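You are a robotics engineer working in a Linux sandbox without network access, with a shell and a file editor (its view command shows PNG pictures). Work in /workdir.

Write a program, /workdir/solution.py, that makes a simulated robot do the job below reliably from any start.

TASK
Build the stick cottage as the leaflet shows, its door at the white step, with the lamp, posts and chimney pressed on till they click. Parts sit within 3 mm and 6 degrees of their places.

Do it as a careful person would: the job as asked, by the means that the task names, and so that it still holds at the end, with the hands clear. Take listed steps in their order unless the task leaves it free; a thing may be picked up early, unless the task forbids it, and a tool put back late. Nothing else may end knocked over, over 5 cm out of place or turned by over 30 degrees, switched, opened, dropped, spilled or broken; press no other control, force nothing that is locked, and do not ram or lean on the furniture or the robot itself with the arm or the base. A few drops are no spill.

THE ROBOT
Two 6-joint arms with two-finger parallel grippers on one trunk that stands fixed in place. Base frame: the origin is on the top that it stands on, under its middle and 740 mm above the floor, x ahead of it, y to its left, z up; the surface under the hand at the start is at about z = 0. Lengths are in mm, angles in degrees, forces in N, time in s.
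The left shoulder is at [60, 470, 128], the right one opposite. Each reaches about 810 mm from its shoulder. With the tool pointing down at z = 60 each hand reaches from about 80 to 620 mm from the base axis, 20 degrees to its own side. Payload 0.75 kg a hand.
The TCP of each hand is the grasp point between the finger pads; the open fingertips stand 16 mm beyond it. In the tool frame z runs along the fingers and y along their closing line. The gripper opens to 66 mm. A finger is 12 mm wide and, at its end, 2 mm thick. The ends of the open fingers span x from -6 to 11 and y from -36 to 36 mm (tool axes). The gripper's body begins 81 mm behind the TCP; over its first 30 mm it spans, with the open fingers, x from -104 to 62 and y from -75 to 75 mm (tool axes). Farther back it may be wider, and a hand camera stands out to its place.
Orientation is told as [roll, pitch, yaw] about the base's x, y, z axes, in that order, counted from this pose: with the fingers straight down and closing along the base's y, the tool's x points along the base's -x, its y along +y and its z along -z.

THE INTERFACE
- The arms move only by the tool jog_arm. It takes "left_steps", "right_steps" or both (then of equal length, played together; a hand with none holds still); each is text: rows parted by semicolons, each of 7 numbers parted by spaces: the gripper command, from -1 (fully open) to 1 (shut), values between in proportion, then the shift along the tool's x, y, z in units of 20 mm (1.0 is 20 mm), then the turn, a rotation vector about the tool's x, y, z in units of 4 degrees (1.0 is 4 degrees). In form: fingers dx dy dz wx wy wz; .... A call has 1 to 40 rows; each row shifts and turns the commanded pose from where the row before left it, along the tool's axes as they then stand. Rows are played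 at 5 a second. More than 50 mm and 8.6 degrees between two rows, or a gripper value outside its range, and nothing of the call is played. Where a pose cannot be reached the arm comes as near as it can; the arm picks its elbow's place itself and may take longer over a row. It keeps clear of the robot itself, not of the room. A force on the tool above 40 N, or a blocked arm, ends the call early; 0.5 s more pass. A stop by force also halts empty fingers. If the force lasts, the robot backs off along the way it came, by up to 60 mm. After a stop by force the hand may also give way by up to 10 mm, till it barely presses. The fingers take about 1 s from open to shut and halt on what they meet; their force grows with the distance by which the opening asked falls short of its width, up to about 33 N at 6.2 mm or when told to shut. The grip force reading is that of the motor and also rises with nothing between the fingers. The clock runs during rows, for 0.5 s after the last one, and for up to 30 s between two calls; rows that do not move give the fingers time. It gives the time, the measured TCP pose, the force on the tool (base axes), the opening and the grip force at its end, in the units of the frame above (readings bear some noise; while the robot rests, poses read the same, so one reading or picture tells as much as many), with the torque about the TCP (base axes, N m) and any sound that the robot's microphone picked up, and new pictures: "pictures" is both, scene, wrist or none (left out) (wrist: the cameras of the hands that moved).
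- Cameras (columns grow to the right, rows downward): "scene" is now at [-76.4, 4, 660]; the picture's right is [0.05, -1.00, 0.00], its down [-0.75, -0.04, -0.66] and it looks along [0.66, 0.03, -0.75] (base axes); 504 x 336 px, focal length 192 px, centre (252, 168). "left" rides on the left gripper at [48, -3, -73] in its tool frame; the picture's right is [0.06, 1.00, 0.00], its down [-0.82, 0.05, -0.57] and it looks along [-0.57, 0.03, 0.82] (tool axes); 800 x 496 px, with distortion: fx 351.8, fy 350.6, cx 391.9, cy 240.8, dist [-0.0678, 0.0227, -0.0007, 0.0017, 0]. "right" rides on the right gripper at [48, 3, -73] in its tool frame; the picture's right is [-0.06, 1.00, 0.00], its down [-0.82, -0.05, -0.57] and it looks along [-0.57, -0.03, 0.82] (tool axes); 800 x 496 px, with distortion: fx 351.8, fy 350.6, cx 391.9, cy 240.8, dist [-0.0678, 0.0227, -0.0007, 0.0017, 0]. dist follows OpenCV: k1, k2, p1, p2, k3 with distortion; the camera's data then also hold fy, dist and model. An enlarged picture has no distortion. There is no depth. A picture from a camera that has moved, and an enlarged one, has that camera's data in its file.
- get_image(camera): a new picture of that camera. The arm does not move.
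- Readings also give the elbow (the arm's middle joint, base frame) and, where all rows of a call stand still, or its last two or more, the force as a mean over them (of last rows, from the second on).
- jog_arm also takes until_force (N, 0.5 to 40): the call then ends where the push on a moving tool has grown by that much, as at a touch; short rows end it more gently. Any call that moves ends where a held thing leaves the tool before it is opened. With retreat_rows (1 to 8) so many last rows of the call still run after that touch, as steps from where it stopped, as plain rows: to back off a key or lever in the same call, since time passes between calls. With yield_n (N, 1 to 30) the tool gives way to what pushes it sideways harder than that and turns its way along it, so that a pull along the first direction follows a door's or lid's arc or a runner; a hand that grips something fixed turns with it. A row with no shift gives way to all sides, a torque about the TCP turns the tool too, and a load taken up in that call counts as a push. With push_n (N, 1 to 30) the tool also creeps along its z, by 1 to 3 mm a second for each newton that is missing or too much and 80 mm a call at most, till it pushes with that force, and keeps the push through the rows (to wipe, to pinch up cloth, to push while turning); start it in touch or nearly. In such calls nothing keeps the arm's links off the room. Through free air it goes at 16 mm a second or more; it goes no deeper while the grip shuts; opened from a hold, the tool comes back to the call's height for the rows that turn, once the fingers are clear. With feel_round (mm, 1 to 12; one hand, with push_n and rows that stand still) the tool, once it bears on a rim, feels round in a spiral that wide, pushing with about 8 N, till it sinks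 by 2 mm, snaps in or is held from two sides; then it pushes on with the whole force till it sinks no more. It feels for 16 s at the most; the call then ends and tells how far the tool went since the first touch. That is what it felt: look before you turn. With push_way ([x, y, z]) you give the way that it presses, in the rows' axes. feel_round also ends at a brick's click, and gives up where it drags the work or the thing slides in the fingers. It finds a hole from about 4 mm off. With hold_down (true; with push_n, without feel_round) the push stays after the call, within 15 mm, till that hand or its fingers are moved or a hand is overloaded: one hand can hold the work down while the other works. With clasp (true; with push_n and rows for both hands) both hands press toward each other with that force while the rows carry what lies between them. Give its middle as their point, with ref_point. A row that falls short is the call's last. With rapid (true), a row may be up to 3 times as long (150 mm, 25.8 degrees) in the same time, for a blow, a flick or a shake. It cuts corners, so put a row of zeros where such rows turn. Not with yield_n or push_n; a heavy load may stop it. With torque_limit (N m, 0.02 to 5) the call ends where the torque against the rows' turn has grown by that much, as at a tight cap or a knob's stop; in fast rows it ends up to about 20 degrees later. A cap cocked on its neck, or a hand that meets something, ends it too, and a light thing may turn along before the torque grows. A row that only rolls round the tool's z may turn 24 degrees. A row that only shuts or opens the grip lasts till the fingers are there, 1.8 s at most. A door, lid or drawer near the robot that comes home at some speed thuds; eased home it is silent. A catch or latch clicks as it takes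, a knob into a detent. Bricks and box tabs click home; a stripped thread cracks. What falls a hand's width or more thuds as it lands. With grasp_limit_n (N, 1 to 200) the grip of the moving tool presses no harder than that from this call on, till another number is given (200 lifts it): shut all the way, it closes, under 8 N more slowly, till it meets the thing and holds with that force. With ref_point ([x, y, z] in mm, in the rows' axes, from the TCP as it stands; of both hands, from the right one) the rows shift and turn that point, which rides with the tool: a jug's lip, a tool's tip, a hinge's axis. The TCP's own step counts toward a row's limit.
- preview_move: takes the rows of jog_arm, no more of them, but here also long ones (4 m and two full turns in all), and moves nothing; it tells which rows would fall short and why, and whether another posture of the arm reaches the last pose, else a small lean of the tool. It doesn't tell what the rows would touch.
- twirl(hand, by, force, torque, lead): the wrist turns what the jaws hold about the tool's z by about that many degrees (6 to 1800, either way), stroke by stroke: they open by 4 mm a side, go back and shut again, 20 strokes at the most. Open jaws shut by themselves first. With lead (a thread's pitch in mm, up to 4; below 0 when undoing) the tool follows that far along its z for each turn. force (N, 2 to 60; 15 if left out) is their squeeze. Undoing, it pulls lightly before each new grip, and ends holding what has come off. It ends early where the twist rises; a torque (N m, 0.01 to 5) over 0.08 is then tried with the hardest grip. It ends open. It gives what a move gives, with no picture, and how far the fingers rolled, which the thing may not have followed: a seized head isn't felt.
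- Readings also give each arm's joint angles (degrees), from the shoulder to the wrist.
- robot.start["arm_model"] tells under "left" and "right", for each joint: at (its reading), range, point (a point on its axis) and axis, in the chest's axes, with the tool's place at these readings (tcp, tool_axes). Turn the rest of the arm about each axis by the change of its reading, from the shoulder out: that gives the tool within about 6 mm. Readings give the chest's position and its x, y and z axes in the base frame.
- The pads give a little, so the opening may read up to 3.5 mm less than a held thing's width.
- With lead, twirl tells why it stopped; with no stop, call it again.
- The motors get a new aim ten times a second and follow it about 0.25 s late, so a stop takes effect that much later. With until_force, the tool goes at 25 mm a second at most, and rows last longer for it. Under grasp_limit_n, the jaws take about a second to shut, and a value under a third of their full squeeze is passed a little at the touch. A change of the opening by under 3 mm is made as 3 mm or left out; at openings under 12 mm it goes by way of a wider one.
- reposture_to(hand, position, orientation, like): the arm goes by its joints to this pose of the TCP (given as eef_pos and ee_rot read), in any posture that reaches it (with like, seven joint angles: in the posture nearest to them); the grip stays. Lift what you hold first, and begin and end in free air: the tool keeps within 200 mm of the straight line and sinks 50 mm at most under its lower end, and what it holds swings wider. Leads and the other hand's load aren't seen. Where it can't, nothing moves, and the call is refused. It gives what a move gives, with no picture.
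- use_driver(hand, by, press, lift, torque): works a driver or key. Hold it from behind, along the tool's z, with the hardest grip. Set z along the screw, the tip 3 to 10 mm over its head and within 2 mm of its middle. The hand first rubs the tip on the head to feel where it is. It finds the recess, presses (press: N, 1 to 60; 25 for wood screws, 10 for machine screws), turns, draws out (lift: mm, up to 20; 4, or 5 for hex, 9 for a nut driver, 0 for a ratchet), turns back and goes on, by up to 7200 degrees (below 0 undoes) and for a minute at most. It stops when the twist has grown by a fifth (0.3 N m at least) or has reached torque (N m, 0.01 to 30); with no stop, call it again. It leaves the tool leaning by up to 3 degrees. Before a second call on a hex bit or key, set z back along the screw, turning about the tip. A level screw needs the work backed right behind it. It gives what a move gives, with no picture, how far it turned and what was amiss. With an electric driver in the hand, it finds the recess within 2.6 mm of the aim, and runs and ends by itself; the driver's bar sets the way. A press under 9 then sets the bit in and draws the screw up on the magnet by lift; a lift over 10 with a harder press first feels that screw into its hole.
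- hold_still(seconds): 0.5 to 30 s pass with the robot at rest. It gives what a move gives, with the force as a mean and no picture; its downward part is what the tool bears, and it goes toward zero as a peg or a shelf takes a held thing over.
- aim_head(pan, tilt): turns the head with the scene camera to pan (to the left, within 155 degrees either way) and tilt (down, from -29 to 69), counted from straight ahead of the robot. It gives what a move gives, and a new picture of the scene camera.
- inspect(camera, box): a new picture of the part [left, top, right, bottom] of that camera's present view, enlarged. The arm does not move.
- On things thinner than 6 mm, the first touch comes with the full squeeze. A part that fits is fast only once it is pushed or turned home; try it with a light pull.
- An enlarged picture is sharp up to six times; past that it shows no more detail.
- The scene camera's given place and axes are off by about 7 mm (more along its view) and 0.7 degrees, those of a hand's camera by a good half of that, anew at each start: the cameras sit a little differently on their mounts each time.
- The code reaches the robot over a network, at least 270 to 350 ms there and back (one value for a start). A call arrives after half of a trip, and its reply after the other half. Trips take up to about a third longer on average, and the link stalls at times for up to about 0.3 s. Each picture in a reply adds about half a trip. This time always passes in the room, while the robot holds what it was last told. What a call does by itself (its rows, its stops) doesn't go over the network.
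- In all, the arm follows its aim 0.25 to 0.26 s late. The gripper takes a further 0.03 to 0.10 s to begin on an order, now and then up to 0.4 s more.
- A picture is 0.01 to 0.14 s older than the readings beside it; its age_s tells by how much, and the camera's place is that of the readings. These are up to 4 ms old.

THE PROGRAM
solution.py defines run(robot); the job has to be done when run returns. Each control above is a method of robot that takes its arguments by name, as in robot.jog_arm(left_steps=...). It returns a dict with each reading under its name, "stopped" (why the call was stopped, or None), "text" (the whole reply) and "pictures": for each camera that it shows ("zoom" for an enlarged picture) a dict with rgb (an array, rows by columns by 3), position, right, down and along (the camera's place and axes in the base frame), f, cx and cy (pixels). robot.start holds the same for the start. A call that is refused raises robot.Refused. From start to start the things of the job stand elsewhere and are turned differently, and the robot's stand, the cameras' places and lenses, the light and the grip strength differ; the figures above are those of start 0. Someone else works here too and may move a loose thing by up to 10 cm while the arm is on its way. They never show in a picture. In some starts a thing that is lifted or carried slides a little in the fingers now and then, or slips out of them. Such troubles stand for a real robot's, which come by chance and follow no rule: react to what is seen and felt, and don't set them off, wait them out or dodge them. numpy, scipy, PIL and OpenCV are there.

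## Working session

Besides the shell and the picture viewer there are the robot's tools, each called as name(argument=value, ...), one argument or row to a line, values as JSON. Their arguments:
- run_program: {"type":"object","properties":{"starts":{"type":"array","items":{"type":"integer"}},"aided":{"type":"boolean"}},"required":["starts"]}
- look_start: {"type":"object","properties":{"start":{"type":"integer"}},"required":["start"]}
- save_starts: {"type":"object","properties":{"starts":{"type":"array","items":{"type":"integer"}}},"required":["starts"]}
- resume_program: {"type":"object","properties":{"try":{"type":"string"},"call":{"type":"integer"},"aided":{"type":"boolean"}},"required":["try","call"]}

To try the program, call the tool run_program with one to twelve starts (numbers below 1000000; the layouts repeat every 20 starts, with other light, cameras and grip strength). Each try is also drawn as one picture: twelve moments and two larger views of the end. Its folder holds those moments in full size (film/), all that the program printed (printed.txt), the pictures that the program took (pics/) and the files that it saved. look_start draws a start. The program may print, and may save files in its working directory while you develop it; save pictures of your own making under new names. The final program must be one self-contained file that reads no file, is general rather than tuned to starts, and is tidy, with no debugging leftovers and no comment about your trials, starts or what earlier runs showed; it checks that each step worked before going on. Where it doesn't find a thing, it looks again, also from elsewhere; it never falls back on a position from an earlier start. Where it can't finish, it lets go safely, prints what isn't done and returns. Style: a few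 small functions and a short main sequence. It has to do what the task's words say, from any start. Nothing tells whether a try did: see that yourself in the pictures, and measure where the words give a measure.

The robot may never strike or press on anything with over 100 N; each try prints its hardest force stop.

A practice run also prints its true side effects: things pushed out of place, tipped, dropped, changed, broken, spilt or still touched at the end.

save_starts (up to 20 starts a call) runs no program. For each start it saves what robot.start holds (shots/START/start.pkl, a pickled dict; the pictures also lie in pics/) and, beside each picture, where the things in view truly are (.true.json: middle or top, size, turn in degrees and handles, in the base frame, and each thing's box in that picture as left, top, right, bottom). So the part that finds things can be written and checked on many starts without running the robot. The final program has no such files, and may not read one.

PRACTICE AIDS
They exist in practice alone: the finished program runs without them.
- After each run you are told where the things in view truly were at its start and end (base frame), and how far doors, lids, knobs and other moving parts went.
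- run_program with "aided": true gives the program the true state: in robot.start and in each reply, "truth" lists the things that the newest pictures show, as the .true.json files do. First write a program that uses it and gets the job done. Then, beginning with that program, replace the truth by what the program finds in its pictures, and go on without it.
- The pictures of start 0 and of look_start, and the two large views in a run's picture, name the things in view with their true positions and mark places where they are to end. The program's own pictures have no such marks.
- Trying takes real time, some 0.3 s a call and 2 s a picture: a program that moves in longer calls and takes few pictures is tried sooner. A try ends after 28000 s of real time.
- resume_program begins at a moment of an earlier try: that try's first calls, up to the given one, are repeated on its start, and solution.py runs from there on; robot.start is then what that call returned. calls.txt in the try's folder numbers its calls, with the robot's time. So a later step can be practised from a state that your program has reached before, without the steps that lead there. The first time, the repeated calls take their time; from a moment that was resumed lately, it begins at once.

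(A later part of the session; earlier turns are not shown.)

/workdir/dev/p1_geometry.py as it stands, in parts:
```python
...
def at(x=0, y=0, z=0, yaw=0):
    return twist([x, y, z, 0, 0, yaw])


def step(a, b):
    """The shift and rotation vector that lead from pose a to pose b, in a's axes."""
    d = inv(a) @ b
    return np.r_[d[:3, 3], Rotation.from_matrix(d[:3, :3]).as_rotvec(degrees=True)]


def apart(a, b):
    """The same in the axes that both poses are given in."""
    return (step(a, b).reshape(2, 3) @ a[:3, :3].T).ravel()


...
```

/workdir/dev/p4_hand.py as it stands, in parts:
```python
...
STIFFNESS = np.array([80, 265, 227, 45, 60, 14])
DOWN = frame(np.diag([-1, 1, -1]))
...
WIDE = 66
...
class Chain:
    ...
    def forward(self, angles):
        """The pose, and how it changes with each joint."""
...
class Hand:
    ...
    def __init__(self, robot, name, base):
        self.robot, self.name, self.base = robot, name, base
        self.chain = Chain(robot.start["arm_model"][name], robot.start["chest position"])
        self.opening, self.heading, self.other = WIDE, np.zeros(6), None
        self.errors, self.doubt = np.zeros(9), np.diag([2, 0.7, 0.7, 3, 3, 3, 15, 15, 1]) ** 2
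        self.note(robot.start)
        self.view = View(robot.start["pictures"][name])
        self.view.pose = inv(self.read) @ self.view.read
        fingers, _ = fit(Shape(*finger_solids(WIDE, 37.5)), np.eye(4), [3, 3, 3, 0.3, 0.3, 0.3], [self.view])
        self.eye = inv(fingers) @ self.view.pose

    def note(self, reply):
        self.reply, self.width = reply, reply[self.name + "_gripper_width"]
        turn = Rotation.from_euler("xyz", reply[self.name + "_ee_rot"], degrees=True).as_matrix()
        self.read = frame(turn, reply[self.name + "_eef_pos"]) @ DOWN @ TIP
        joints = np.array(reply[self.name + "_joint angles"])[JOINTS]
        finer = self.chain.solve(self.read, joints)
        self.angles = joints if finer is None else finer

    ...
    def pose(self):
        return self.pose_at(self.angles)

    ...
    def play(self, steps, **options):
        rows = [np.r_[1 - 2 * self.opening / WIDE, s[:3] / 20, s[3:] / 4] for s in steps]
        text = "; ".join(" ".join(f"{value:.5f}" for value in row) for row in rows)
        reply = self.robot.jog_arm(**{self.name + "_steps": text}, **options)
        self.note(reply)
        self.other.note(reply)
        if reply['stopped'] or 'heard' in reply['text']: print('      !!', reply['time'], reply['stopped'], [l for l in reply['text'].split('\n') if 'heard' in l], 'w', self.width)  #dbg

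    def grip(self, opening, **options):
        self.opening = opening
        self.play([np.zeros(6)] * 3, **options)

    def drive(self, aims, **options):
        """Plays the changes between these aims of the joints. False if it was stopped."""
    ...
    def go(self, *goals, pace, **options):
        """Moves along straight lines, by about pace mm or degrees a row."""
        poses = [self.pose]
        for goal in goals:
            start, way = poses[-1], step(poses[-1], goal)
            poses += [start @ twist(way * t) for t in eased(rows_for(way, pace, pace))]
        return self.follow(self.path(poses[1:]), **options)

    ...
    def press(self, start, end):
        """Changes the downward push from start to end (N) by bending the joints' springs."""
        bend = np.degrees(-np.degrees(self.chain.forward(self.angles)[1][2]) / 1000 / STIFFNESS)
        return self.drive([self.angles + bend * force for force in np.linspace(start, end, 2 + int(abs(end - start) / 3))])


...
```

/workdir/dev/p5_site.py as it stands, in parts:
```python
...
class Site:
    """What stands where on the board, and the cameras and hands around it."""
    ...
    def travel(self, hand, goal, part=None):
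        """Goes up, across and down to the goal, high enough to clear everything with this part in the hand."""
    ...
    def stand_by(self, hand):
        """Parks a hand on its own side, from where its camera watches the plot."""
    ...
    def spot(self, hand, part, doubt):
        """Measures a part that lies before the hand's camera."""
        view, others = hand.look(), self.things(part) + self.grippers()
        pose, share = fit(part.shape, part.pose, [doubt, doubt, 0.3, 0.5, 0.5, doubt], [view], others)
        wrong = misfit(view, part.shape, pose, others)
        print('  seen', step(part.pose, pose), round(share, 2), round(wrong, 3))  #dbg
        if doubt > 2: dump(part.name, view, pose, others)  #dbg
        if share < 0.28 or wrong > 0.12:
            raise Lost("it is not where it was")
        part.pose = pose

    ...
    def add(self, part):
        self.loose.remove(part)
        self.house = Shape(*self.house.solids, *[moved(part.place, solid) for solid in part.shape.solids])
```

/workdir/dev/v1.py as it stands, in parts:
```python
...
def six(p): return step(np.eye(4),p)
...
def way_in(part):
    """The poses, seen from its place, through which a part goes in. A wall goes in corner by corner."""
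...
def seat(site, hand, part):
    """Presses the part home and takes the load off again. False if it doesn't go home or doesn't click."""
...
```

View /tmp/c1.png

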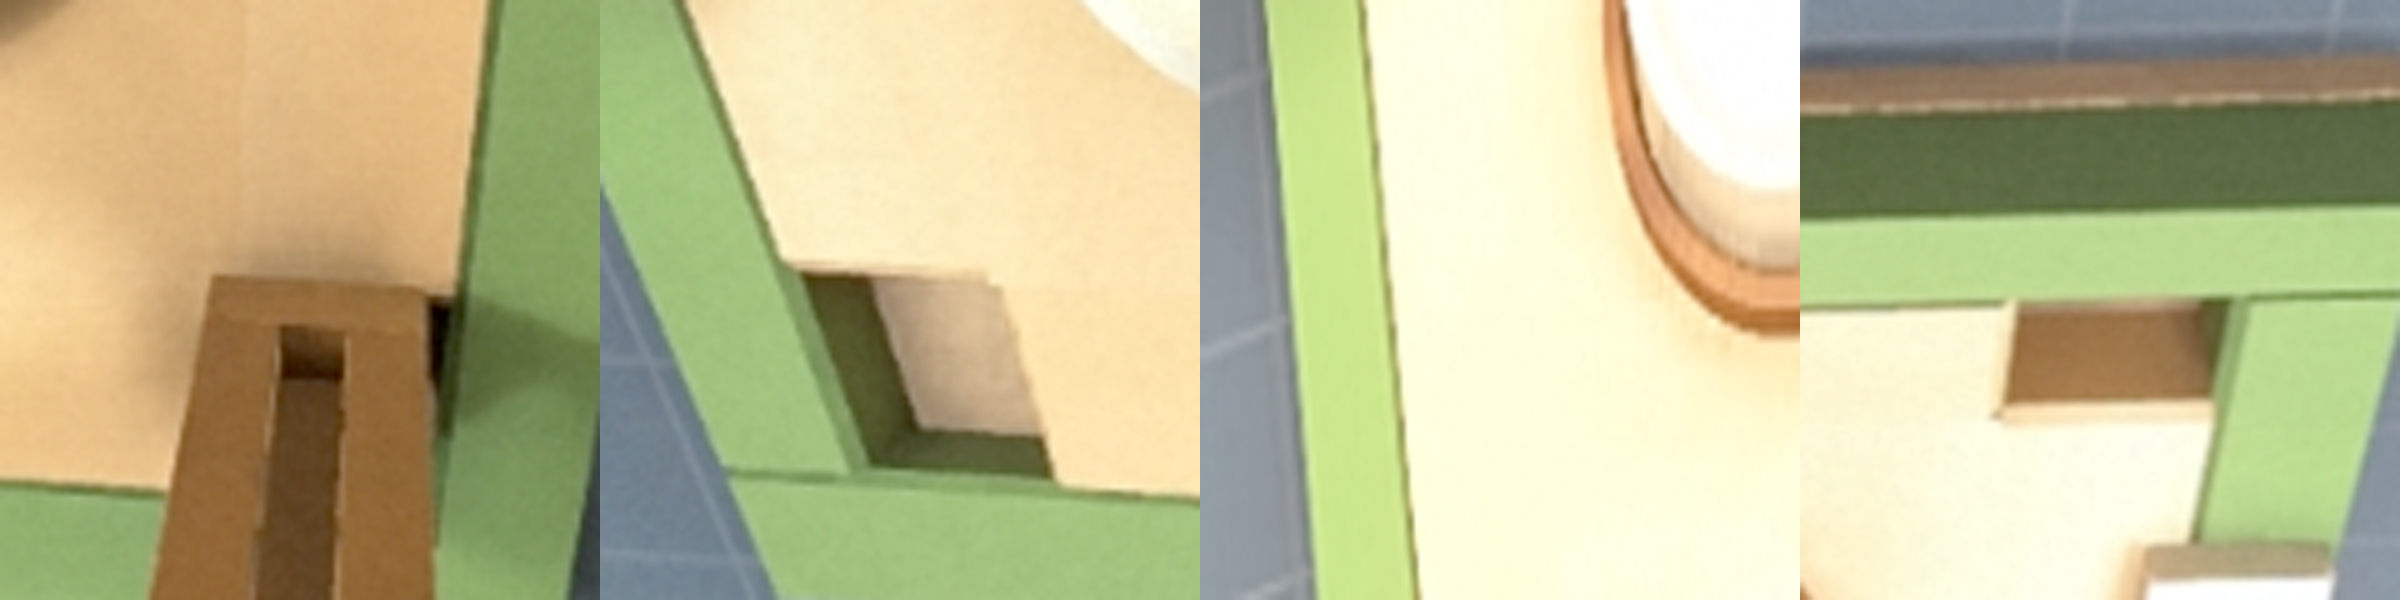

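```bash
cd /workdir; python3 - <<'E'
import re
p='dev/p4_hand.py'; s=open(p).read()
s=s.replace("""        self.opening, self.heading, self.other = WIDE, np.zeros(6), None
""","""        self.opening, self.heading, self.other, self.clicked = WIDE, np.zeros(6), None, False
""")
s=s.replace("""        self.other.note(reply)
""","""        self.other.note(reply)
        self.clicked |= "snap" in reply["text"]
""")
open(p,'w').write(s)
p='dev/p5_site.py'; s=open(p).read()
s=s.replace("wrong > 0.12","wrong > 0.2")
open(p,'w').write(s)
E
cat > dev/x1.py <<'E'


VERBOSE = False
_print = print
def quiet(f, *a):
    global print
    print = lambda *a, **k: None
    try: return f(*a)
    finally: print = _print
OFF = [(2, 0), (0, 2), (-1.5, -1.5), (-3, 0)]
def rel(site, part, pose): return apart(site.plot @ part.place, pose)
def show(tag, site, hand, part):
    r = rel(site, part, hand.pose @ part.held); h0 = part.held
    quiet(measure, site, hand, part)
    print(f'  {tag:8s} read', r[:3], 'seen', rel(site, part, part.pose), 'slip', step(h0, part.held)[3:], 'F', hand.reply[hand.name + '_contact_force'], 'plot', six(site.plot)[[0, 1, 5]], hand.clicked)
def wiggle(hand, force):
    J = np.degrees(hand.chain.forward(hand.angles)[1][:3]) / 1000
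    aims = [hand.angles + np.degrees(np.array([force * r * np.cos(a), force * r * np.sin(a), 0]) @ J / STIFFNESS)
            for a, r in zip(np.linspace(0, 4 * np.pi, 17), [0, .5] + [1] * 13 + [.5, 0])]
    return hand.drive(aims)
def run(robot):
    site = Site(robot); hand = site.hands['left']
    mode = int(abs(robot.start['left_eef_pos'][0]) * 10) % 2
    for k, part in enumerate(site.loose[1:5]):
        quiet(take, site, hand, part); hand.clicked = False
        true = part.place; part.place = at(*OFF[k]) @ true
        site.travel(hand, at(z=8) @ site.plot @ part.place @ way_in(part)[0] @ inv(part.held), part)
        quiet(line_up, site, hand, part); part.place = true
        print('post', k, OFF[k], 'lean', six(hand.pose @ inv(DOWN))[3:], 'elbow', hand.angles[2], 'lined', rel(site, part, part.pose))
        z = rel(site, part, part.pose)[2]
        hand.go(at(z=10.5 - z) @ hand.pose, pace=2.5); show('rim', site, hand, part)
        z = rel(site, part, part.pose)[2]
        hand.go(at(z=5 - z) @ hand.pose, pace=2.5); show('5', site, hand, part)
        if rel(site, part, part.pose)[2] > 6.5:
            if k % 2 == mode:
                for f in (1.5, 3):
                    wiggle(hand, f); show(f'wig{f}', site, hand, part)
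                    if rel(site, part, part.pose)[2] < 6.5: break
            else:
                hand.play([np.zeros(6)] * 3, push_n=10, feel_round=4, push_way=list(map(float, -hand.pose[2, :3])))
                print([l for l in hand.reply['text'].split('\n') if not l.startswith(('left_', 'right_', 'chest', 'head'))])
                show('feel', site, hand, part)
        z = rel(site, part, part.pose)[2]
        if z < 6.5:
            hand.go(at(z=-z) @ hand.pose, pace=2.5); show('0', site, hand, part)
            force = 0
            for more in (5, 8, 11, 14, 17, 20, 24):
                if hand.clicked: break
                hand.press(force, more); force = more
            print('  click', hand.clicked, force, hand.reply['left_contact_force'], rel(site, part, hand.pose @ part.held)[:3])
            hand.press(force, 0)
        else:
            hand.go(at(z=16 - z) @ hand.pose, pace=4); quiet(line_up, site, hand, part)
            z = rel(site, part, part.pose)[2]
            hand.go(at(z=-z) @ hand.pose, pace=2.5); show('again', site, hand, part)
            seat(site, hand, part)
        hand.grip(28); part.pose, part.held = site.plot @ part.place, None
        hand.go(hand.pose @ at(z=-45), pace=8); site.add(part)
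    site.stand_by(hand)
E
./mk x1.py
```

```text
(no output)
```

run_program(
  starts=[15,3,4],
  aided=true,
)

```text
start 15: the program ran to its end; ended at 356 s after 195 calls; force stops 0; side effects: none; picture: runs/023_start15/film.png
truly, at the start (base frame, mm): cottage plot middle [214.0, -20.0, 29.0], turned -90.0 degrees; plain wall middle [276.0, 285.0, 54.0], turned 0.0 degrees; window wall middle [159.0, 225.0, 54.0], turned 0.0 degrees; window wall middle [276.0, -335.0, 54.0], turned 0.0 degrees; door wall middle [159.0, -335.0, 54.0], turned 0.0 degrees; cottage roof middle [259.0, -215.0, 50.0], turned -90.0 degrees; battery puck lamp middle [124.0, -170.0, 32.0], turned -90.0 degrees; grooved post middle [169.0, 105.0, 59.0], turned -90.0 degrees; grooved post middle [259.0, 105.0, 59.0], turned -90.0 degrees; grooved post middle [169.0, 160.0, 59.0], turned -90.0 degrees; grooved post middle [259.0, 160.0, 59.0], turned -90.0 degrees; chimney stack middle [124.0, -255.0, 34.0], turned -90.0 degrees; blue craft board middle [214.0, -20.0, 16.0], turned -90.0 degrees; stick cottage leaflet middle [490.0, -65.0, 133.0], turned -92.0 degrees
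truly, at the end (base frame, mm): cottage plot middle [209.0, -17.0, 29.0], turned -89.0 degrees; plain wall middle [276.0, 285.0, 54.0], turned 0.0 degrees; window wall middle [159.0, 225.0, 54.0], turned 0.0 degrees; window wall middle [276.0, -335.0, 54.0], turned 0.0 degrees; door wall middle [159.0, -335.0, 54.0], turned 0.0 degrees; cottage roof middle [259.0, -215.0, 50.0], turned -90.0 degrees; battery puck lamp middle [124.0, -170.0, 32.0], turned -90.0 degrees; grooved post middle [165.0, -62.0, 63.0], turned -88.0 degrees; grooved post middle [255.0, -61.0, 63.0], turned -90.0 degrees; grooved post middle [163.0, 28.0, 63.0], turned -89.0 degrees; grooved post middle [253.0, 29.0, 63.0], turned -89.0 degrees; chimney stack middle [124.0, -255.0, 34.0], turned -90.0 degrees; blue craft board middle [214.0, -20.0, 16.0], turned -90.0 degrees; stick cottage leaflet middle [490.0, -65.0, 133.0], turned -92.0 degrees
seen [-0.33  0.11 -0.47 -0.2   0.35  0.74] slip [-0.03 -0.03  0.01] F [0.7, -3.5, 6.7] plot [-3.01  4.52  0.09] False
      !! 166.8 None ['heard: snap'] w 15.2
  click True 14 [-1.0, 4.8, 13.8] [ 0.05  0.39 -1.84]
post 2 (-1.5, -1.5) lean [0.61 0.64 0.81] elbow 73.82973005742413 lined [-1.05 -1.06 14.33  0.14  0.14  0.89]
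  rim      read [-1.54 -1.26 10.03] seen [-1.51 -1.11  9.69  0.18  0.32  0.84] slip [ 0.03  0.2  -0.05] F [1.4, -1.8, 2.1] plot [-2.99  4.5   0.2 ] False
  5        read [-1.57 -1.53  8.67] seen [-1.23 -1.56  8.58  0.02  0.05  0.88] slip [-0.03 -0.17  0.07] F [2.7, -4.7, 10.1] plot [-2.98  4.4   0.21] False
      !! 228.6 stopped in row 3 (left hand): it sank and bears again, or is held from two sides; the commanded pose is now the measured one [] w 15.2
['time: 228.6', "left joints allow a turn about the tool's z of: [240.0, -100.0]", 'the left tool went since the first touch: [-0.2, 1.3, -9.4]', 'stopped in row 3 (left hand): it sank and bears again, or is held from two sides; the commanded pose is now the measured one']
  feel     read [-0.89 -1.12 -1.  ] seen [ 0.51  0.   -0.24  0.94  0.69  0.41] slip [1.52 0.95 0.15] F [-1.2, 3.1, 0.4] plot [-4.75  4.33  0.96] False
  0        read [0.83 0.34 0.06] seen [ 0.41 -0.19 -0.2   0.74  1.    0.18] slip [-0.28  0.42 -0.19] F [-1.1, 2.6, 0.2] plot [-4.74  4.4   1.  ] False
      !! 244.2 None ['heard: snap'] w 15.2
  click True 17 [-0.4, 1.4, 14.3] [-0.42  0.72 -1.68]
post 3 (-3, 0) lean [0.76 0.71 1.75] elbow 83.03025083202105 lined [-3.82 -0.47 13.21  0.08  0.27 -0.08]
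  rim      read [-4.01 -0.97 10.11] seen [-3.94 -1.11 10.    0.1   0.3  -0.02] slip [0.03 0.03 0.14] F [0.5, -1.0, 2.4] plot [-4.52  4.21  0.8 ] False
  5        read [-4.12 -1.73  8.79] seen [-4.18 -1.15  8.96  0.31  0.39  0.09] slip [0.33 0.09 0.14] F [1.0, -1.7, 11.4] plot [-4.51  4.    0.84] False
  wig1.5   read [-4.27 -1.98  8.87] seen [-6.09 -1.62  7.58 -0.04  2.67  0.93] slip [-0.    2.    0.81] F [1.2, -2.8, 10.8] plot [-4.79  3.69  0.91] False
  wig3     read [-6.08 -2.08  7.46] seen [-6.17 -1.3   7.47  0.18  2.98  1.1 ] slip [0.41 0.32 0.26] F [0.5, 1.9, 7.0] plot [-4.87  3.43  0.99] False
  again    read [-0.14 -0.52  6.34] seen [-2.8  -0.2   6.66 -0.64  0.88 -0.38] slip [ 0.03  1.74 -0.08] F [0.8, -0.8, 12.3] plot [-4.82  3.14  1.1 ] False
  press 7 [-4.2   0.49 -0.6  -0.22  0.99 -0.44] [-0.5, 1.8, 8.5]
      !! 340.1 None ['heard: snap'] w 15.2
  press 15 [-4.33  0.48 -1.79 -0.22  1.09 -0.44] [0.8, -4.8, 16.9]

start 3: the program ran to its end; ended at 409 s after 213 calls; force stops 0; side effects: none; picture: runs/023_start3/film.png
truly, at the start (base frame, mm): cottage plot middle [364.0, -70.0, 29.0], turned -90.0 degrees; plain wall middle [426.0, 235.0, 54.0], turned 0.0 degrees; window wall middle [309.0, 175.0, 54.0], turned 0.0 degrees; window wall middle [426.0, -385.0, 54.0], turned 0.0 degrees; door wall middle [309.0, -385.0, 54.0], turned 0.0 degrees; cottage roof middle [409.0, -265.0, 50.0], turned -90.0 degrees; battery puck lamp middle [274.0, -220.0, 32.0], turned -90.0 degrees; grooved post middle [319.0, 55.0, 59.0], turned -90.0 degrees; grooved post middle [409.0, 55.0, 59.0], turned -90.0 degrees; grooved post middle [319.0, 110.0, 59.0], turned -90.0 degrees; grooved post middle [409.0, 110.0, 59.0], turned -90.0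 degrees; chimney stack middle [274.0, -305.0, 34.0], turned -90.0 degrees; blue craft board middle [364.0, -70.0, 16.0], turned -90.0 degrees; stick cottage leaflet middle [643.0, -95.0, 133.0], turned -88.0 degrees
truly, at the end (base frame, mm): cottage plot middle [358.0, -67.0, 29.0], turned -90.0 degrees; plain wall middle [426.0, 235.0, 54.0], turned 0.0 degrees; window wall middle [309.0, 175.0, 54.0], turned 0.0 degrees; window wall middle [426.0, -385.0, 54.0], turned 0.0 degrees; door wall middle [309.0, -385.0, 54.0], turned 0.0 degrees; cottage roof middle [409.0, -265.0, 50.0], turned -90.0 degrees; battery puck lamp middle [274.0, -220.0, 32.0], turned -90.0 degrees; grooved post middle [313.0, -112.0, 63.0], turned -90.0 degrees; grooved post middle [403.0, -112.0, 63.0], turned -90.0 degrees; grooved post middle [313.0, -22.0, 64.0], turned -90.0 degrees; grooved post middle [403.0, -22.0, 63.0], turned -91.0 degrees; chimney stack middle [274.0, -305.0, 34.0], turned -90.0 degrees; blue craft board middle [364.0, -70.0, 16.0], turned -90.0 degrees; stick cottage leaflet middle [643.0, -95.0, 133.0], turned -88.0 degrees
 [-0.2   2.27 -0.39] seen [ 0.06  1.08  0.38  5.87  0.18 -1.21] slip [-0.66 -0.25  0.18] F [3.0, -9.4, 9.5] plot [-2.32  0.47 -0.91] False
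      !! 175.9 None ['heard: snap'] w 14.8
  click True 8 [2.6, -7.4, 16.6] [-0.13  3.41 -0.52]
post 2 (-1.5, -1.5) lean [-16.65 -15.42 -91.  ] elbow 45.15534731329775 lined [-1.81 -2.12 13.66 -0.62 -0.11  0.03]
  rim      read [-1.76 -2.33 10.26] seen [-1.88 -2.3  10.31 -0.49 -0.09 -0.48] slip [ 0.14  0.03 -0.55] F [2.1, -1.7, 1.6] plot [-2.32  0.69 -1.07] False
  5        read [-1.64 -3.35  8.72] seen [-1.87 -2.55  9.29 -0.15 -0.03 -0.1 ] slip [0.56 0.15 0.28] F [2.8, -3.9, 8.4] plot [-2.25  0.56 -1.12] False
  wig1.5   read [-2.6  -2.54  9.3 ] seen [-2.42 -2.21  9.39 -0.37 -0.31 -0.5 ] slip [-0.   -0.09 -0.04] F [-0.4, 1.4, 3.5] plot [-2.24  0.39 -1.16] False
  wig3     read [-2.91 -3.04  9.39] seen [-2.06 -3.81  9.47 -1.48 -0.45 -1.17] slip [-1.02 -0.07 -0.56] F [6.3, -7.6, 5.2] plot [-2.98 -0.13 -1.02] False
  again    read [-0.34  0.52  0.83] seen [-0.04 -0.3   0.48 -0.7  -0.05  0.74] slip [-0.29  0.01 -0.01] F [2.8, -2.2, 3.5] plot [-3.7   0.71 -0.58] False
  press 7 [-0.16 -0.48  0.2  -0.93 -0.25  0.33] [1.0, -0.8, 10.5]
      !! 303.0 None ['heard: snap'] w 15.0
  press 15 [ 0.24 -0.56 -1.3  -0.83 -0.16  0.29] [5.6, -6.3, 16.9]
post 3 (-3, 0) lean [-0.43 -4.8  -0.22] elbow 46.910404235766904 lined [-2.56 -0.75 16.7  -0.31  0.34 -0.53]
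  rim      read [-2.74 -0.66 10.4 ] seen [-2.8  -0.79 10.38 -0.33  0.35 -0.49] slip [-0.03  0.03  0.09] F [1.5, -3.6, 2.5] plot [-4.76  1.76 -0.75] False
  5        read [-2.68 -0.91  9.07] seen [-2.82 -0.93  9.06 -0.42  0.56 -0.9 ] slip [ 0.01  0.33 -0.4 ] F [3.5, -7.2, 11.0] plot [-4.72  1.67 -0.71] False
      !! 376.1 stopped in row 3 (left hand): it sank and bears again, or is held from two sides; the commanded pose is now the measured one [] w 15.2
['time: 376.1', "left joints allow a turn about the tool's z of: [240.0, -110.0]", 'the left tool went since the first touch: [-6.1, 1.7, -10.6]', 'stopped in row 3 (left hand): it sank and bears again, or is held from two sides; the commanded pose is now the measured one']
  feel     read [-7.04 -1.29 -1.73] seen [ 0.42 -0.37  0.13 -0.57 -6.59 -0.47] slip [ 1.33 -5.88  0.76] F [3.5, -5.6, 3.3] plot [-5.87  2.51 -0.31] False
  0        read [ 0.39 -0.26  0.23] seen [ 0.48 -0.45  0.4  -0.78 -6.6  -0.47] slip [-0.23 -0.09 -0.03] F [2.0, -5.3, 2.6] plot [-5.87  2.49 -0.28] False
  click False 24 [1.2, -0.8, 21.4] [ 0.11  0.87 -0.41]

start 4: the program ran to its end; ended at 358 s after 206 calls; force stops 0; side effects: none; picture: runs/023_start4/film.png
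truly, at the start (base frame, mm): cottage plot middle [364.0, 80.0, 29.0], turned -90.0 degrees; plain wall middle [426.0, 385.0, 54.0], turned 0.0 degrees; window wall middle [309.0, 325.0, 54.0], turned 0.0 degrees; window wall middle [426.0, -235.0, 54.0], turned 0.0 degrees; door wall middle [309.0, -235.0, 54.0], turned 0.0 degrees; cottage roof middle [409.0, -115.0, 50.0], turned -90.0 degrees; battery puck lamp middle [274.0, -70.0, 32.0], turned -90.0 degrees; grooved post middle [319.0, 205.0, 59.0], turned -90.0 degrees; grooved post middle [409.0, 205.0, 59.0], turned -90.0 degrees; grooved post middle [319.0, 260.0, 59.0], turned -90.0 degrees; grooved post middle [409.0, 260.0, 59.0], turned -90.0 degrees; chimney stack middle [274.0, -155.0, 34.0], turned -90.0 degrees; blue craft board middle [364.0, 80.0, 16.0], turned -90.0 degrees; stick cottage leaflet middle [638.0, -18.0, 133.0], turned -89.0 degrees
truly, at the end (base frame, mm): cottage plot middle [363.0, 71.0, 29.0], turned -90.0 degrees; plain wall middle [426.0, 385.0, 54.0], turned 0.0 degrees; window wall middle [309.0, 325.0, 54.0], turned 0.0 degrees; window wall middle [426.0, -235.0, 54.0], turned 0.0 degrees; door wall middle [309.0, -235.0, 54.0], turned 0.0 degrees; cottage roof middle [409.0, -115.0, 50.0], turned -90.0 degrees; battery puck lamp middle [274.0, -70.0, 32.0], turned -90.0 degrees; grooved post middle [318.0, 26.0, 63.0], turned -90.0 degrees; grooved post middle [408.0, 26.0, 63.0], turned -90.0 degrees; grooved post middle [318.0, 116.0, 63.0], turned -90.0 degrees; grooved post middle [408.0, 116.0, 63.0], turned -90.0 degrees; chimney stack middle [274.0, -155.0, 34.0], turned -90.0 degrees; blue craft board middle [364.0, 80.0, 16.0], turned -90.0 degrees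; stick cottage leaflet middle [638.0, -18.0, 133.0], turned -89.0 degrees
0.33 -0.29  0.49  0.32] slip [-0.03  0.11 -0.13] F [-1.8, 1.6, -0.9] plot [-3.06 -3.58 -0.38] False
      !! 156.4 None ['heard: snap'] w 15.2
  click True 20 [-2.2, 2.6, 17.0] [-0.26 -0.2  -1.95]
post 2 (-1.5, -1.5) lean [-0.77  0.7   0.33] elbow 71.15207266778607 lined [-2.2  -2.28 12.92 -0.11  0.41  0.81]
  rim      read [-1.86 -2.78 12.01] seen [-2.03 -2.87 11.86 -0.24  0.43  0.6 ] slip [-0.03  0.13 -0.2 ] F [0.9, -0.8, 2.0] plot [-3.09 -3.72 -0.08] False
  5        read [-2.29 -2.77  9.26] seen [-2.17 -2.76  9.55 -0.41  0.36  0.86] slip [-0.06  0.05  0.21] F [2.3, -1.8, 11.7] plot [-2.96 -3.89 -0.11] False
  wig1.5   read [-1.84 -3.41  9.57] seen [-2.1  -2.95  9.5  -0.56  0.22  1.05] slip [ 0.04 -0.1   0.2 ] F [2.4, -2.4, 10.6] plot [-2.81 -4.2  -0.19] False
  wig3     read [-2.2  -2.86  9.4 ] seen [-2.03 -2.92  9.34 -0.87 -0.07  1.22] slip [-0.31 -0.28  0.09] F [2.6, -2.4, 9.6] plot [-2.7  -4.41 -0.28] False
  again    read [-0.02 -0.13  0.28] seen [-0.02 -0.21 -0.58 -0.16  0.01 -0.05] slip [-0.04  0.56  0.23] F [4.6, -2.4, 7.4] plot [-2.95 -4.41 -0.2 ] False
  press 7 [ 0.12 -0.52 -0.78 -0.25 -0.1  -0.05] [2.5, -1.4, 12.3]
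      !! 261.2 None ['heard: snap'] w 15.2
  press 15 [ 0.43 -0.15 -1.77 -0.35 -0.1   0.06] [-1.3, 2.2, 15.9]
post 3 (-3, 0) lean [-0.67 -0.51 -0.33] elbow 89.9002398276229 lined [-2.19 -0.55 13.86 -0.03 -0.41 -0.01]
  rim      read [-2.67 -0.83 10.66] seen [-2.12 -0.86 10.81 -0.14 -0.82 -0.5 ] slip [-0.1  -0.39 -0.49] F [0.5, 0.3, 2.6] plot [-3.19 -4.4  -0.25] False
  5        read [-1.45 -1.09  7.71] seen [-1.87 -1.27  7.32 -0.41 -0.56 -0.5 ] slip [-0.08  0.38  0.06] F [0.2, 1.4, 7.7] plot [-3.18 -4.41 -0.25] False
      !! 326.9 stopped in row 3 (left hand): it sank and bears again, or is held from two sides; the commanded pose is now the measured one [] w 15.2
['time: 326.9', "left joints allow a turn about the tool's z of: [230.0, -110.0]", 'the left tool went since the first touch: [4.6, -4.1, -7.7]', 'stopped in row 3 (left hand): it sank and bears again, or is held from two sides; the commanded pose is now the measured one']
  feel     read [ 2.47 -5.44 -0.46] seen [-0.23 -0.46 -0.19  0.05  0.63 -1.23] slip [ 0.45  1.02 -0.48] F [2.5, -2.3, 3.9] plot [-1.43 -8.82 -0.08] False
  0        read [-0.09 -0.57 -0.2 ] seen [-0.17 -0.48 -0.16 -0.05  0.5  -1.33] slip [-0.02 -0.02 -0.1 ] F [1.9, -3.5, 2.4] plot [-1.31 -8.95 -0.07] False
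      !! 343.3 None ['heard: snap'] w 15.2
  click True 20 [-0.2, 1.7, 15.9] [-0.92  0.16 -1.36]
```

```bash
cd /workdir/runs; for s in 15 3 4; do echo "--- $s"; grep -v "^\['time" 023_start$s/printed.txt | cut -c1-190 | head -$([ $s = 15 ] && echo 16 || echo 16); done
```

```text
--- 15
scene True [  2.31 -10.     1.98  -0.81  -0.21  -0.34]
post 0 (2, 0) lean [ -7.99  -7.99 -89.73] elbow 51.832642347027 lined [ 2.46 -0.33 12.99 -0.16 -0.1  -1.06]
  rim      read [1.84 0.02 9.91] seen [ 1.84  0.09  9.85  0.07 -0.01 -1.12] slip [ 0.04 -0.   -0.06] F [2.0, -3.3, 3.3] plot [-0.13 -0.23  0.05] False
  5        read [ 1.07 -1.06  7.23] seen [ 1.01 -0.7   7.41  0.01 -0.09 -0.29] slip [ 0.14 -0.07  0.8 ] F [2.0, -4.8, 7.9] plot [ 0.04 -0.39  0.03] False
      !! 75.6 stopped in row 3 (left hand): it sank and bears again, or is held from two sides; the commanded pose is now the measured one [] w 15.2
  feel     read [-0.56  0.69  0.5 ] seen [-0.24  0.06  0.84  1.71  0.24 -1.49] slip [ 2.69  0.64 -0.47] F [-1.5, 4.7, 0.2] plot [-1.54  2.73  0.68] False
  0        read [-0.14 -0.17  1.02] seen [ 0.04 -0.56  0.03  0.84  0.23 -2.66] slip [-0.78 -0.03 -1.11] F [0.3, 2.8, -0.5] plot [-1.94  2.69  0.74] False
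      !! 88.5 None ['heard: snap'] w 15.2
  click True 14 [-2.3, 6.5, 11.4] [-0.24  1.31 -1.68]
post 1 (0, 2) lean [-0.26  0.21  1.13] elbow 50.85009656837888 lined [-0.88  1.82 16.17 -0.82  0.26 -0.03]
  rim      read [-1.96  3.23  9.23] seen [-1.68  3.42  9.52 -0.21  0.23  0.2 ] slip [ 0.12 -0.22  0.32] F [-1.4, 10.8, -0.5] plot [-1.92  3.37  0.69] False
  5        read [-1.54  2.28  9.19] seen [-1.7   3.35  9.41  0.48  0.26  0.17] slip [ 0.91  0.13 -0.01] F [2.0, -5.3, 10.4] plot [-1.9   3.22  0.72] False
  wig1.5   read [-1.78  2.24  9.38] seen [-1.66  3.01  9.41  0.54  0.15  0.08] slip [ 0.45 -0.09  0.07] F [-2.1, 8.7, 5.1] plot [-1.97  2.95  0.77] False
  wig3     read [-1.53  1.13  7.38] seen [-0.61 -0.1   6.17 -0.47  0.19  0.11] slip [-0.74  0.07 -0.15] F [0.9, -6.2, 4.8] plot [-2.44  3.33  0.61] False
  0        read [-1.28  1.66 -0.59] seen [-0.33  0.11 -0.47 -0.2   0.35  0.74] slip [-0.03 -0.03  0.01] F [0.7, -3.5, 6.7] plot [-3.01  4.52  0.09] False
      !! 166.8 None ['heard: snap'] w 15.2
--- 3
scene True [-1.02 -1.49  7.58  0.01 -0.08  0.14]
post 0 (2, 0) lean [-34.64 -35.24 -84.84] elbow 45.82628402979369 lined [ 1.58  0.7  14.5  -0.35 -0.82 -1.18]
  rim      read [ 1.5   0.38 10.11] seen [ 1.51  0.41 10.41 -0.29 -0.82 -1.64] slip [ 0.17 -0.05 -0.52] F [1.7, -2.2, 2.7] plot [-0.58 -0.18  0.05] False
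  5        read [ 1.48 -0.83  7.61] seen [ 1.32 -1.18  7.4  -0.78 -0.96 -2.13] slip [-0.27 -0.01 -0.54] F [1.4, -1.0, 3.2] plot [-0.52 -0.18  0.06] False
  wig1.5   read [-3.38 -2.57  3.08] seen [ 0.11 -0.05  3.73  0.09 -0.59 -0.13] slip [0.68 0.27 1.32] F [-4.4, 6.2, 0.5] plot [-3.02 -0.94 -1.04] False
  0        read [ 0.45 -0.51  2.06] seen [ 0.33  0.01  1.15  0.02 -0.81 -0.29] slip [ 0.09 -0.05  0.08] F [1.7, -2.0, 2.4] plot [-2.84 -1.35 -1.02] False
      !! 87.9 None ['heard: snap'] w 14.8
  click True 14 [-1.7, 1.0, 13.8] [ 0.01  1.22 -1.34]
post 1 (0, 2) lean [-22.28 -21.4  -89.17] elbow 42.87667882384743 lined [-0.12  1.45 16.7  -0.05  0.27  0.23]
  rim      read [-1.04  0.54  9.75] seen [-0.64  0.54  9.64 -0.01  0.39 -0.08] slip [-0.06 -0.12 -0.19] F [-0.9, 1.5, 1.0] plot [-2.85  0.24 -0.77] False
  5        read [-0.47  0.09  7.03] seen [-0.43 -0.14  7.19 -0.33  0.34  0.08] slip [-0.18  0.05  0.23] F [1.4, -2.3, 3.4] plot [-2.87  0.34 -0.72] False
  feel     read [ 1.17 -8.39 -3.83] seen [ 0.11  0.48 -0.65  6.02  0.39 -1.31] slip [ 8.9   0.67 -1.13] F [4.8, -10.6, 10.5] plot [-2.38  0.47 -0.8 ] False
  0        read [-0.2   2.27 -0.39] seen [ 0.06  1.08  0.38  5.87  0.18 -1.21] slip [-0.66 -0.25  0.18] F [3.0, -9.4, 9.5] plot [-2.32  0.47 -0.91] False
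      !! 175.9 None ['heard: snap'] w 14.8
  click True 8 [2.6, -7.4, 16.6] [-0.13  3.41 -0.52]
post 2 (-1.5, -1.5) lean [-16.65 -15.42 -91.  ] elbow 45.15534731329775 lined [-1.81 -2.12 13.66 -0.62 -0.11  0.03]
--- 4
scene True [ -4.41   7.78 -14.58   0.7    0.14   0.04]
post 0 (2, 0) lean [-0.82 -4.82  0.18] elbow 46.28665731256706 lined [ 1.83 -0.28 13.72 -0.52  0.5   0.15]
  rim      read [ 1.4  -0.78  9.64] seen [ 1.58 -0.47  9.93 -0.47  0.37  0.07] slip [ 0.05 -0.2  -0.05] F [2.1, -2.4, 1.8] plot [-0.54 -0.29 -0.21] False
  5        read [ 1.72 -0.77  8.62] seen [ 1.58 -1.01  8.29 -0.79  0.3  -0.16] slip [-0.22  0.04 -0.11] F [3.3, -4.0, 9.3] plot [-0.23 -0.54 -0.07] False
  wig1.5   read [ 0.55 -1.12  7.2 ] seen [ 0.61 -0.54  7.18 -0.72  0.37  0.  ] slip [0.07 0.   0.05] F [4.9, -6.7, 10.4] plot [ 0.03 -1.03 -0.09] False
  wig3     read [-5.37 -3.44  1.73] seen [-0.4   0.42 -1.04 -0.21  1.1  -0.88] slip [ 0.15  0.2  -0.79] F [-7.8, 8.4, -2.0] plot [-5.08 -4.47 -0.47] False
  0        read [-0.55  1.03  0.67] seen [-0.09  0.52 -2.66 -0.04  0.85 -1.82] slip [ 0.1  -0.33 -0.78] F [-6.9, 7.9, -2.7] plot [-5.2  -4.22 -0.31] False
      !! 89.0 None ['heard: snap'] w 15.2
  click True 17 [-5.1, 4.8, 11.7] [-0.23  0.71 -6.72]
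post 1 (0, 2) lean [-0.22 -0.09  0.35] elbow 65.13864859462744 lined [ 0.58  1.87 13.36 -0.25  0.78  0.54]
  rim      read [0.19 1.89 9.76] seen [-0.02  1.89  9.47 -0.26  0.98  0.46] slip [-0.02  0.21 -0.06] F [0.1, 0.0, 3.1] plot [-3.26 -3.81 -0.26] False
  5        read [-0.4   1.37  7.28] seen [-0.35  1.27  6.72 -0.44  1.05  0.16] slip [-0.08  0.09 -0.29] F [2.2, -3.4, 8.1] plot [-3.24 -3.81 -0.24] False
      !! 141.3 stopped in row 3 (left hand): it sank and bears again, or is held from two sides; the commanded pose is now the measured one [] w 15.2
  feel     read [-0.64 -0.8  -0.88] seen [-0.25 -0.49  0.14 -0.25  0.3   0.45] slip [ 0.57 -0.61  0.13] F [-1.5, 1.8, 1.4] plot [-3.09 -3.55 -0.38] False
  0        read [-0.38 -0.5   0.26] seen [-0.29 -0.52 -0.33 -0.29  0.49  0.32] slip [-0.03  0.11 -0.13] F [-1.8, 1.6, -0.9] plot [-3.06 -3.58 -0.38] False
      !! 156.4 None ['heard: snap'] w 15.2
```

```bash
cd /workdir/runs/023_start4; ls k*back_right*; f=$(ls k*back_right* | tail -1); cp $f /tmp/a.jpg
```

```text
k002_back_right_post.jpg
k003_back_right_post.jpg
k004_back_right_post.jpg
k005_back_right_post.jpg
k006_back_right_post.jpg
k007_back_right_post.jpg
k008_back_right_post.jpg
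```

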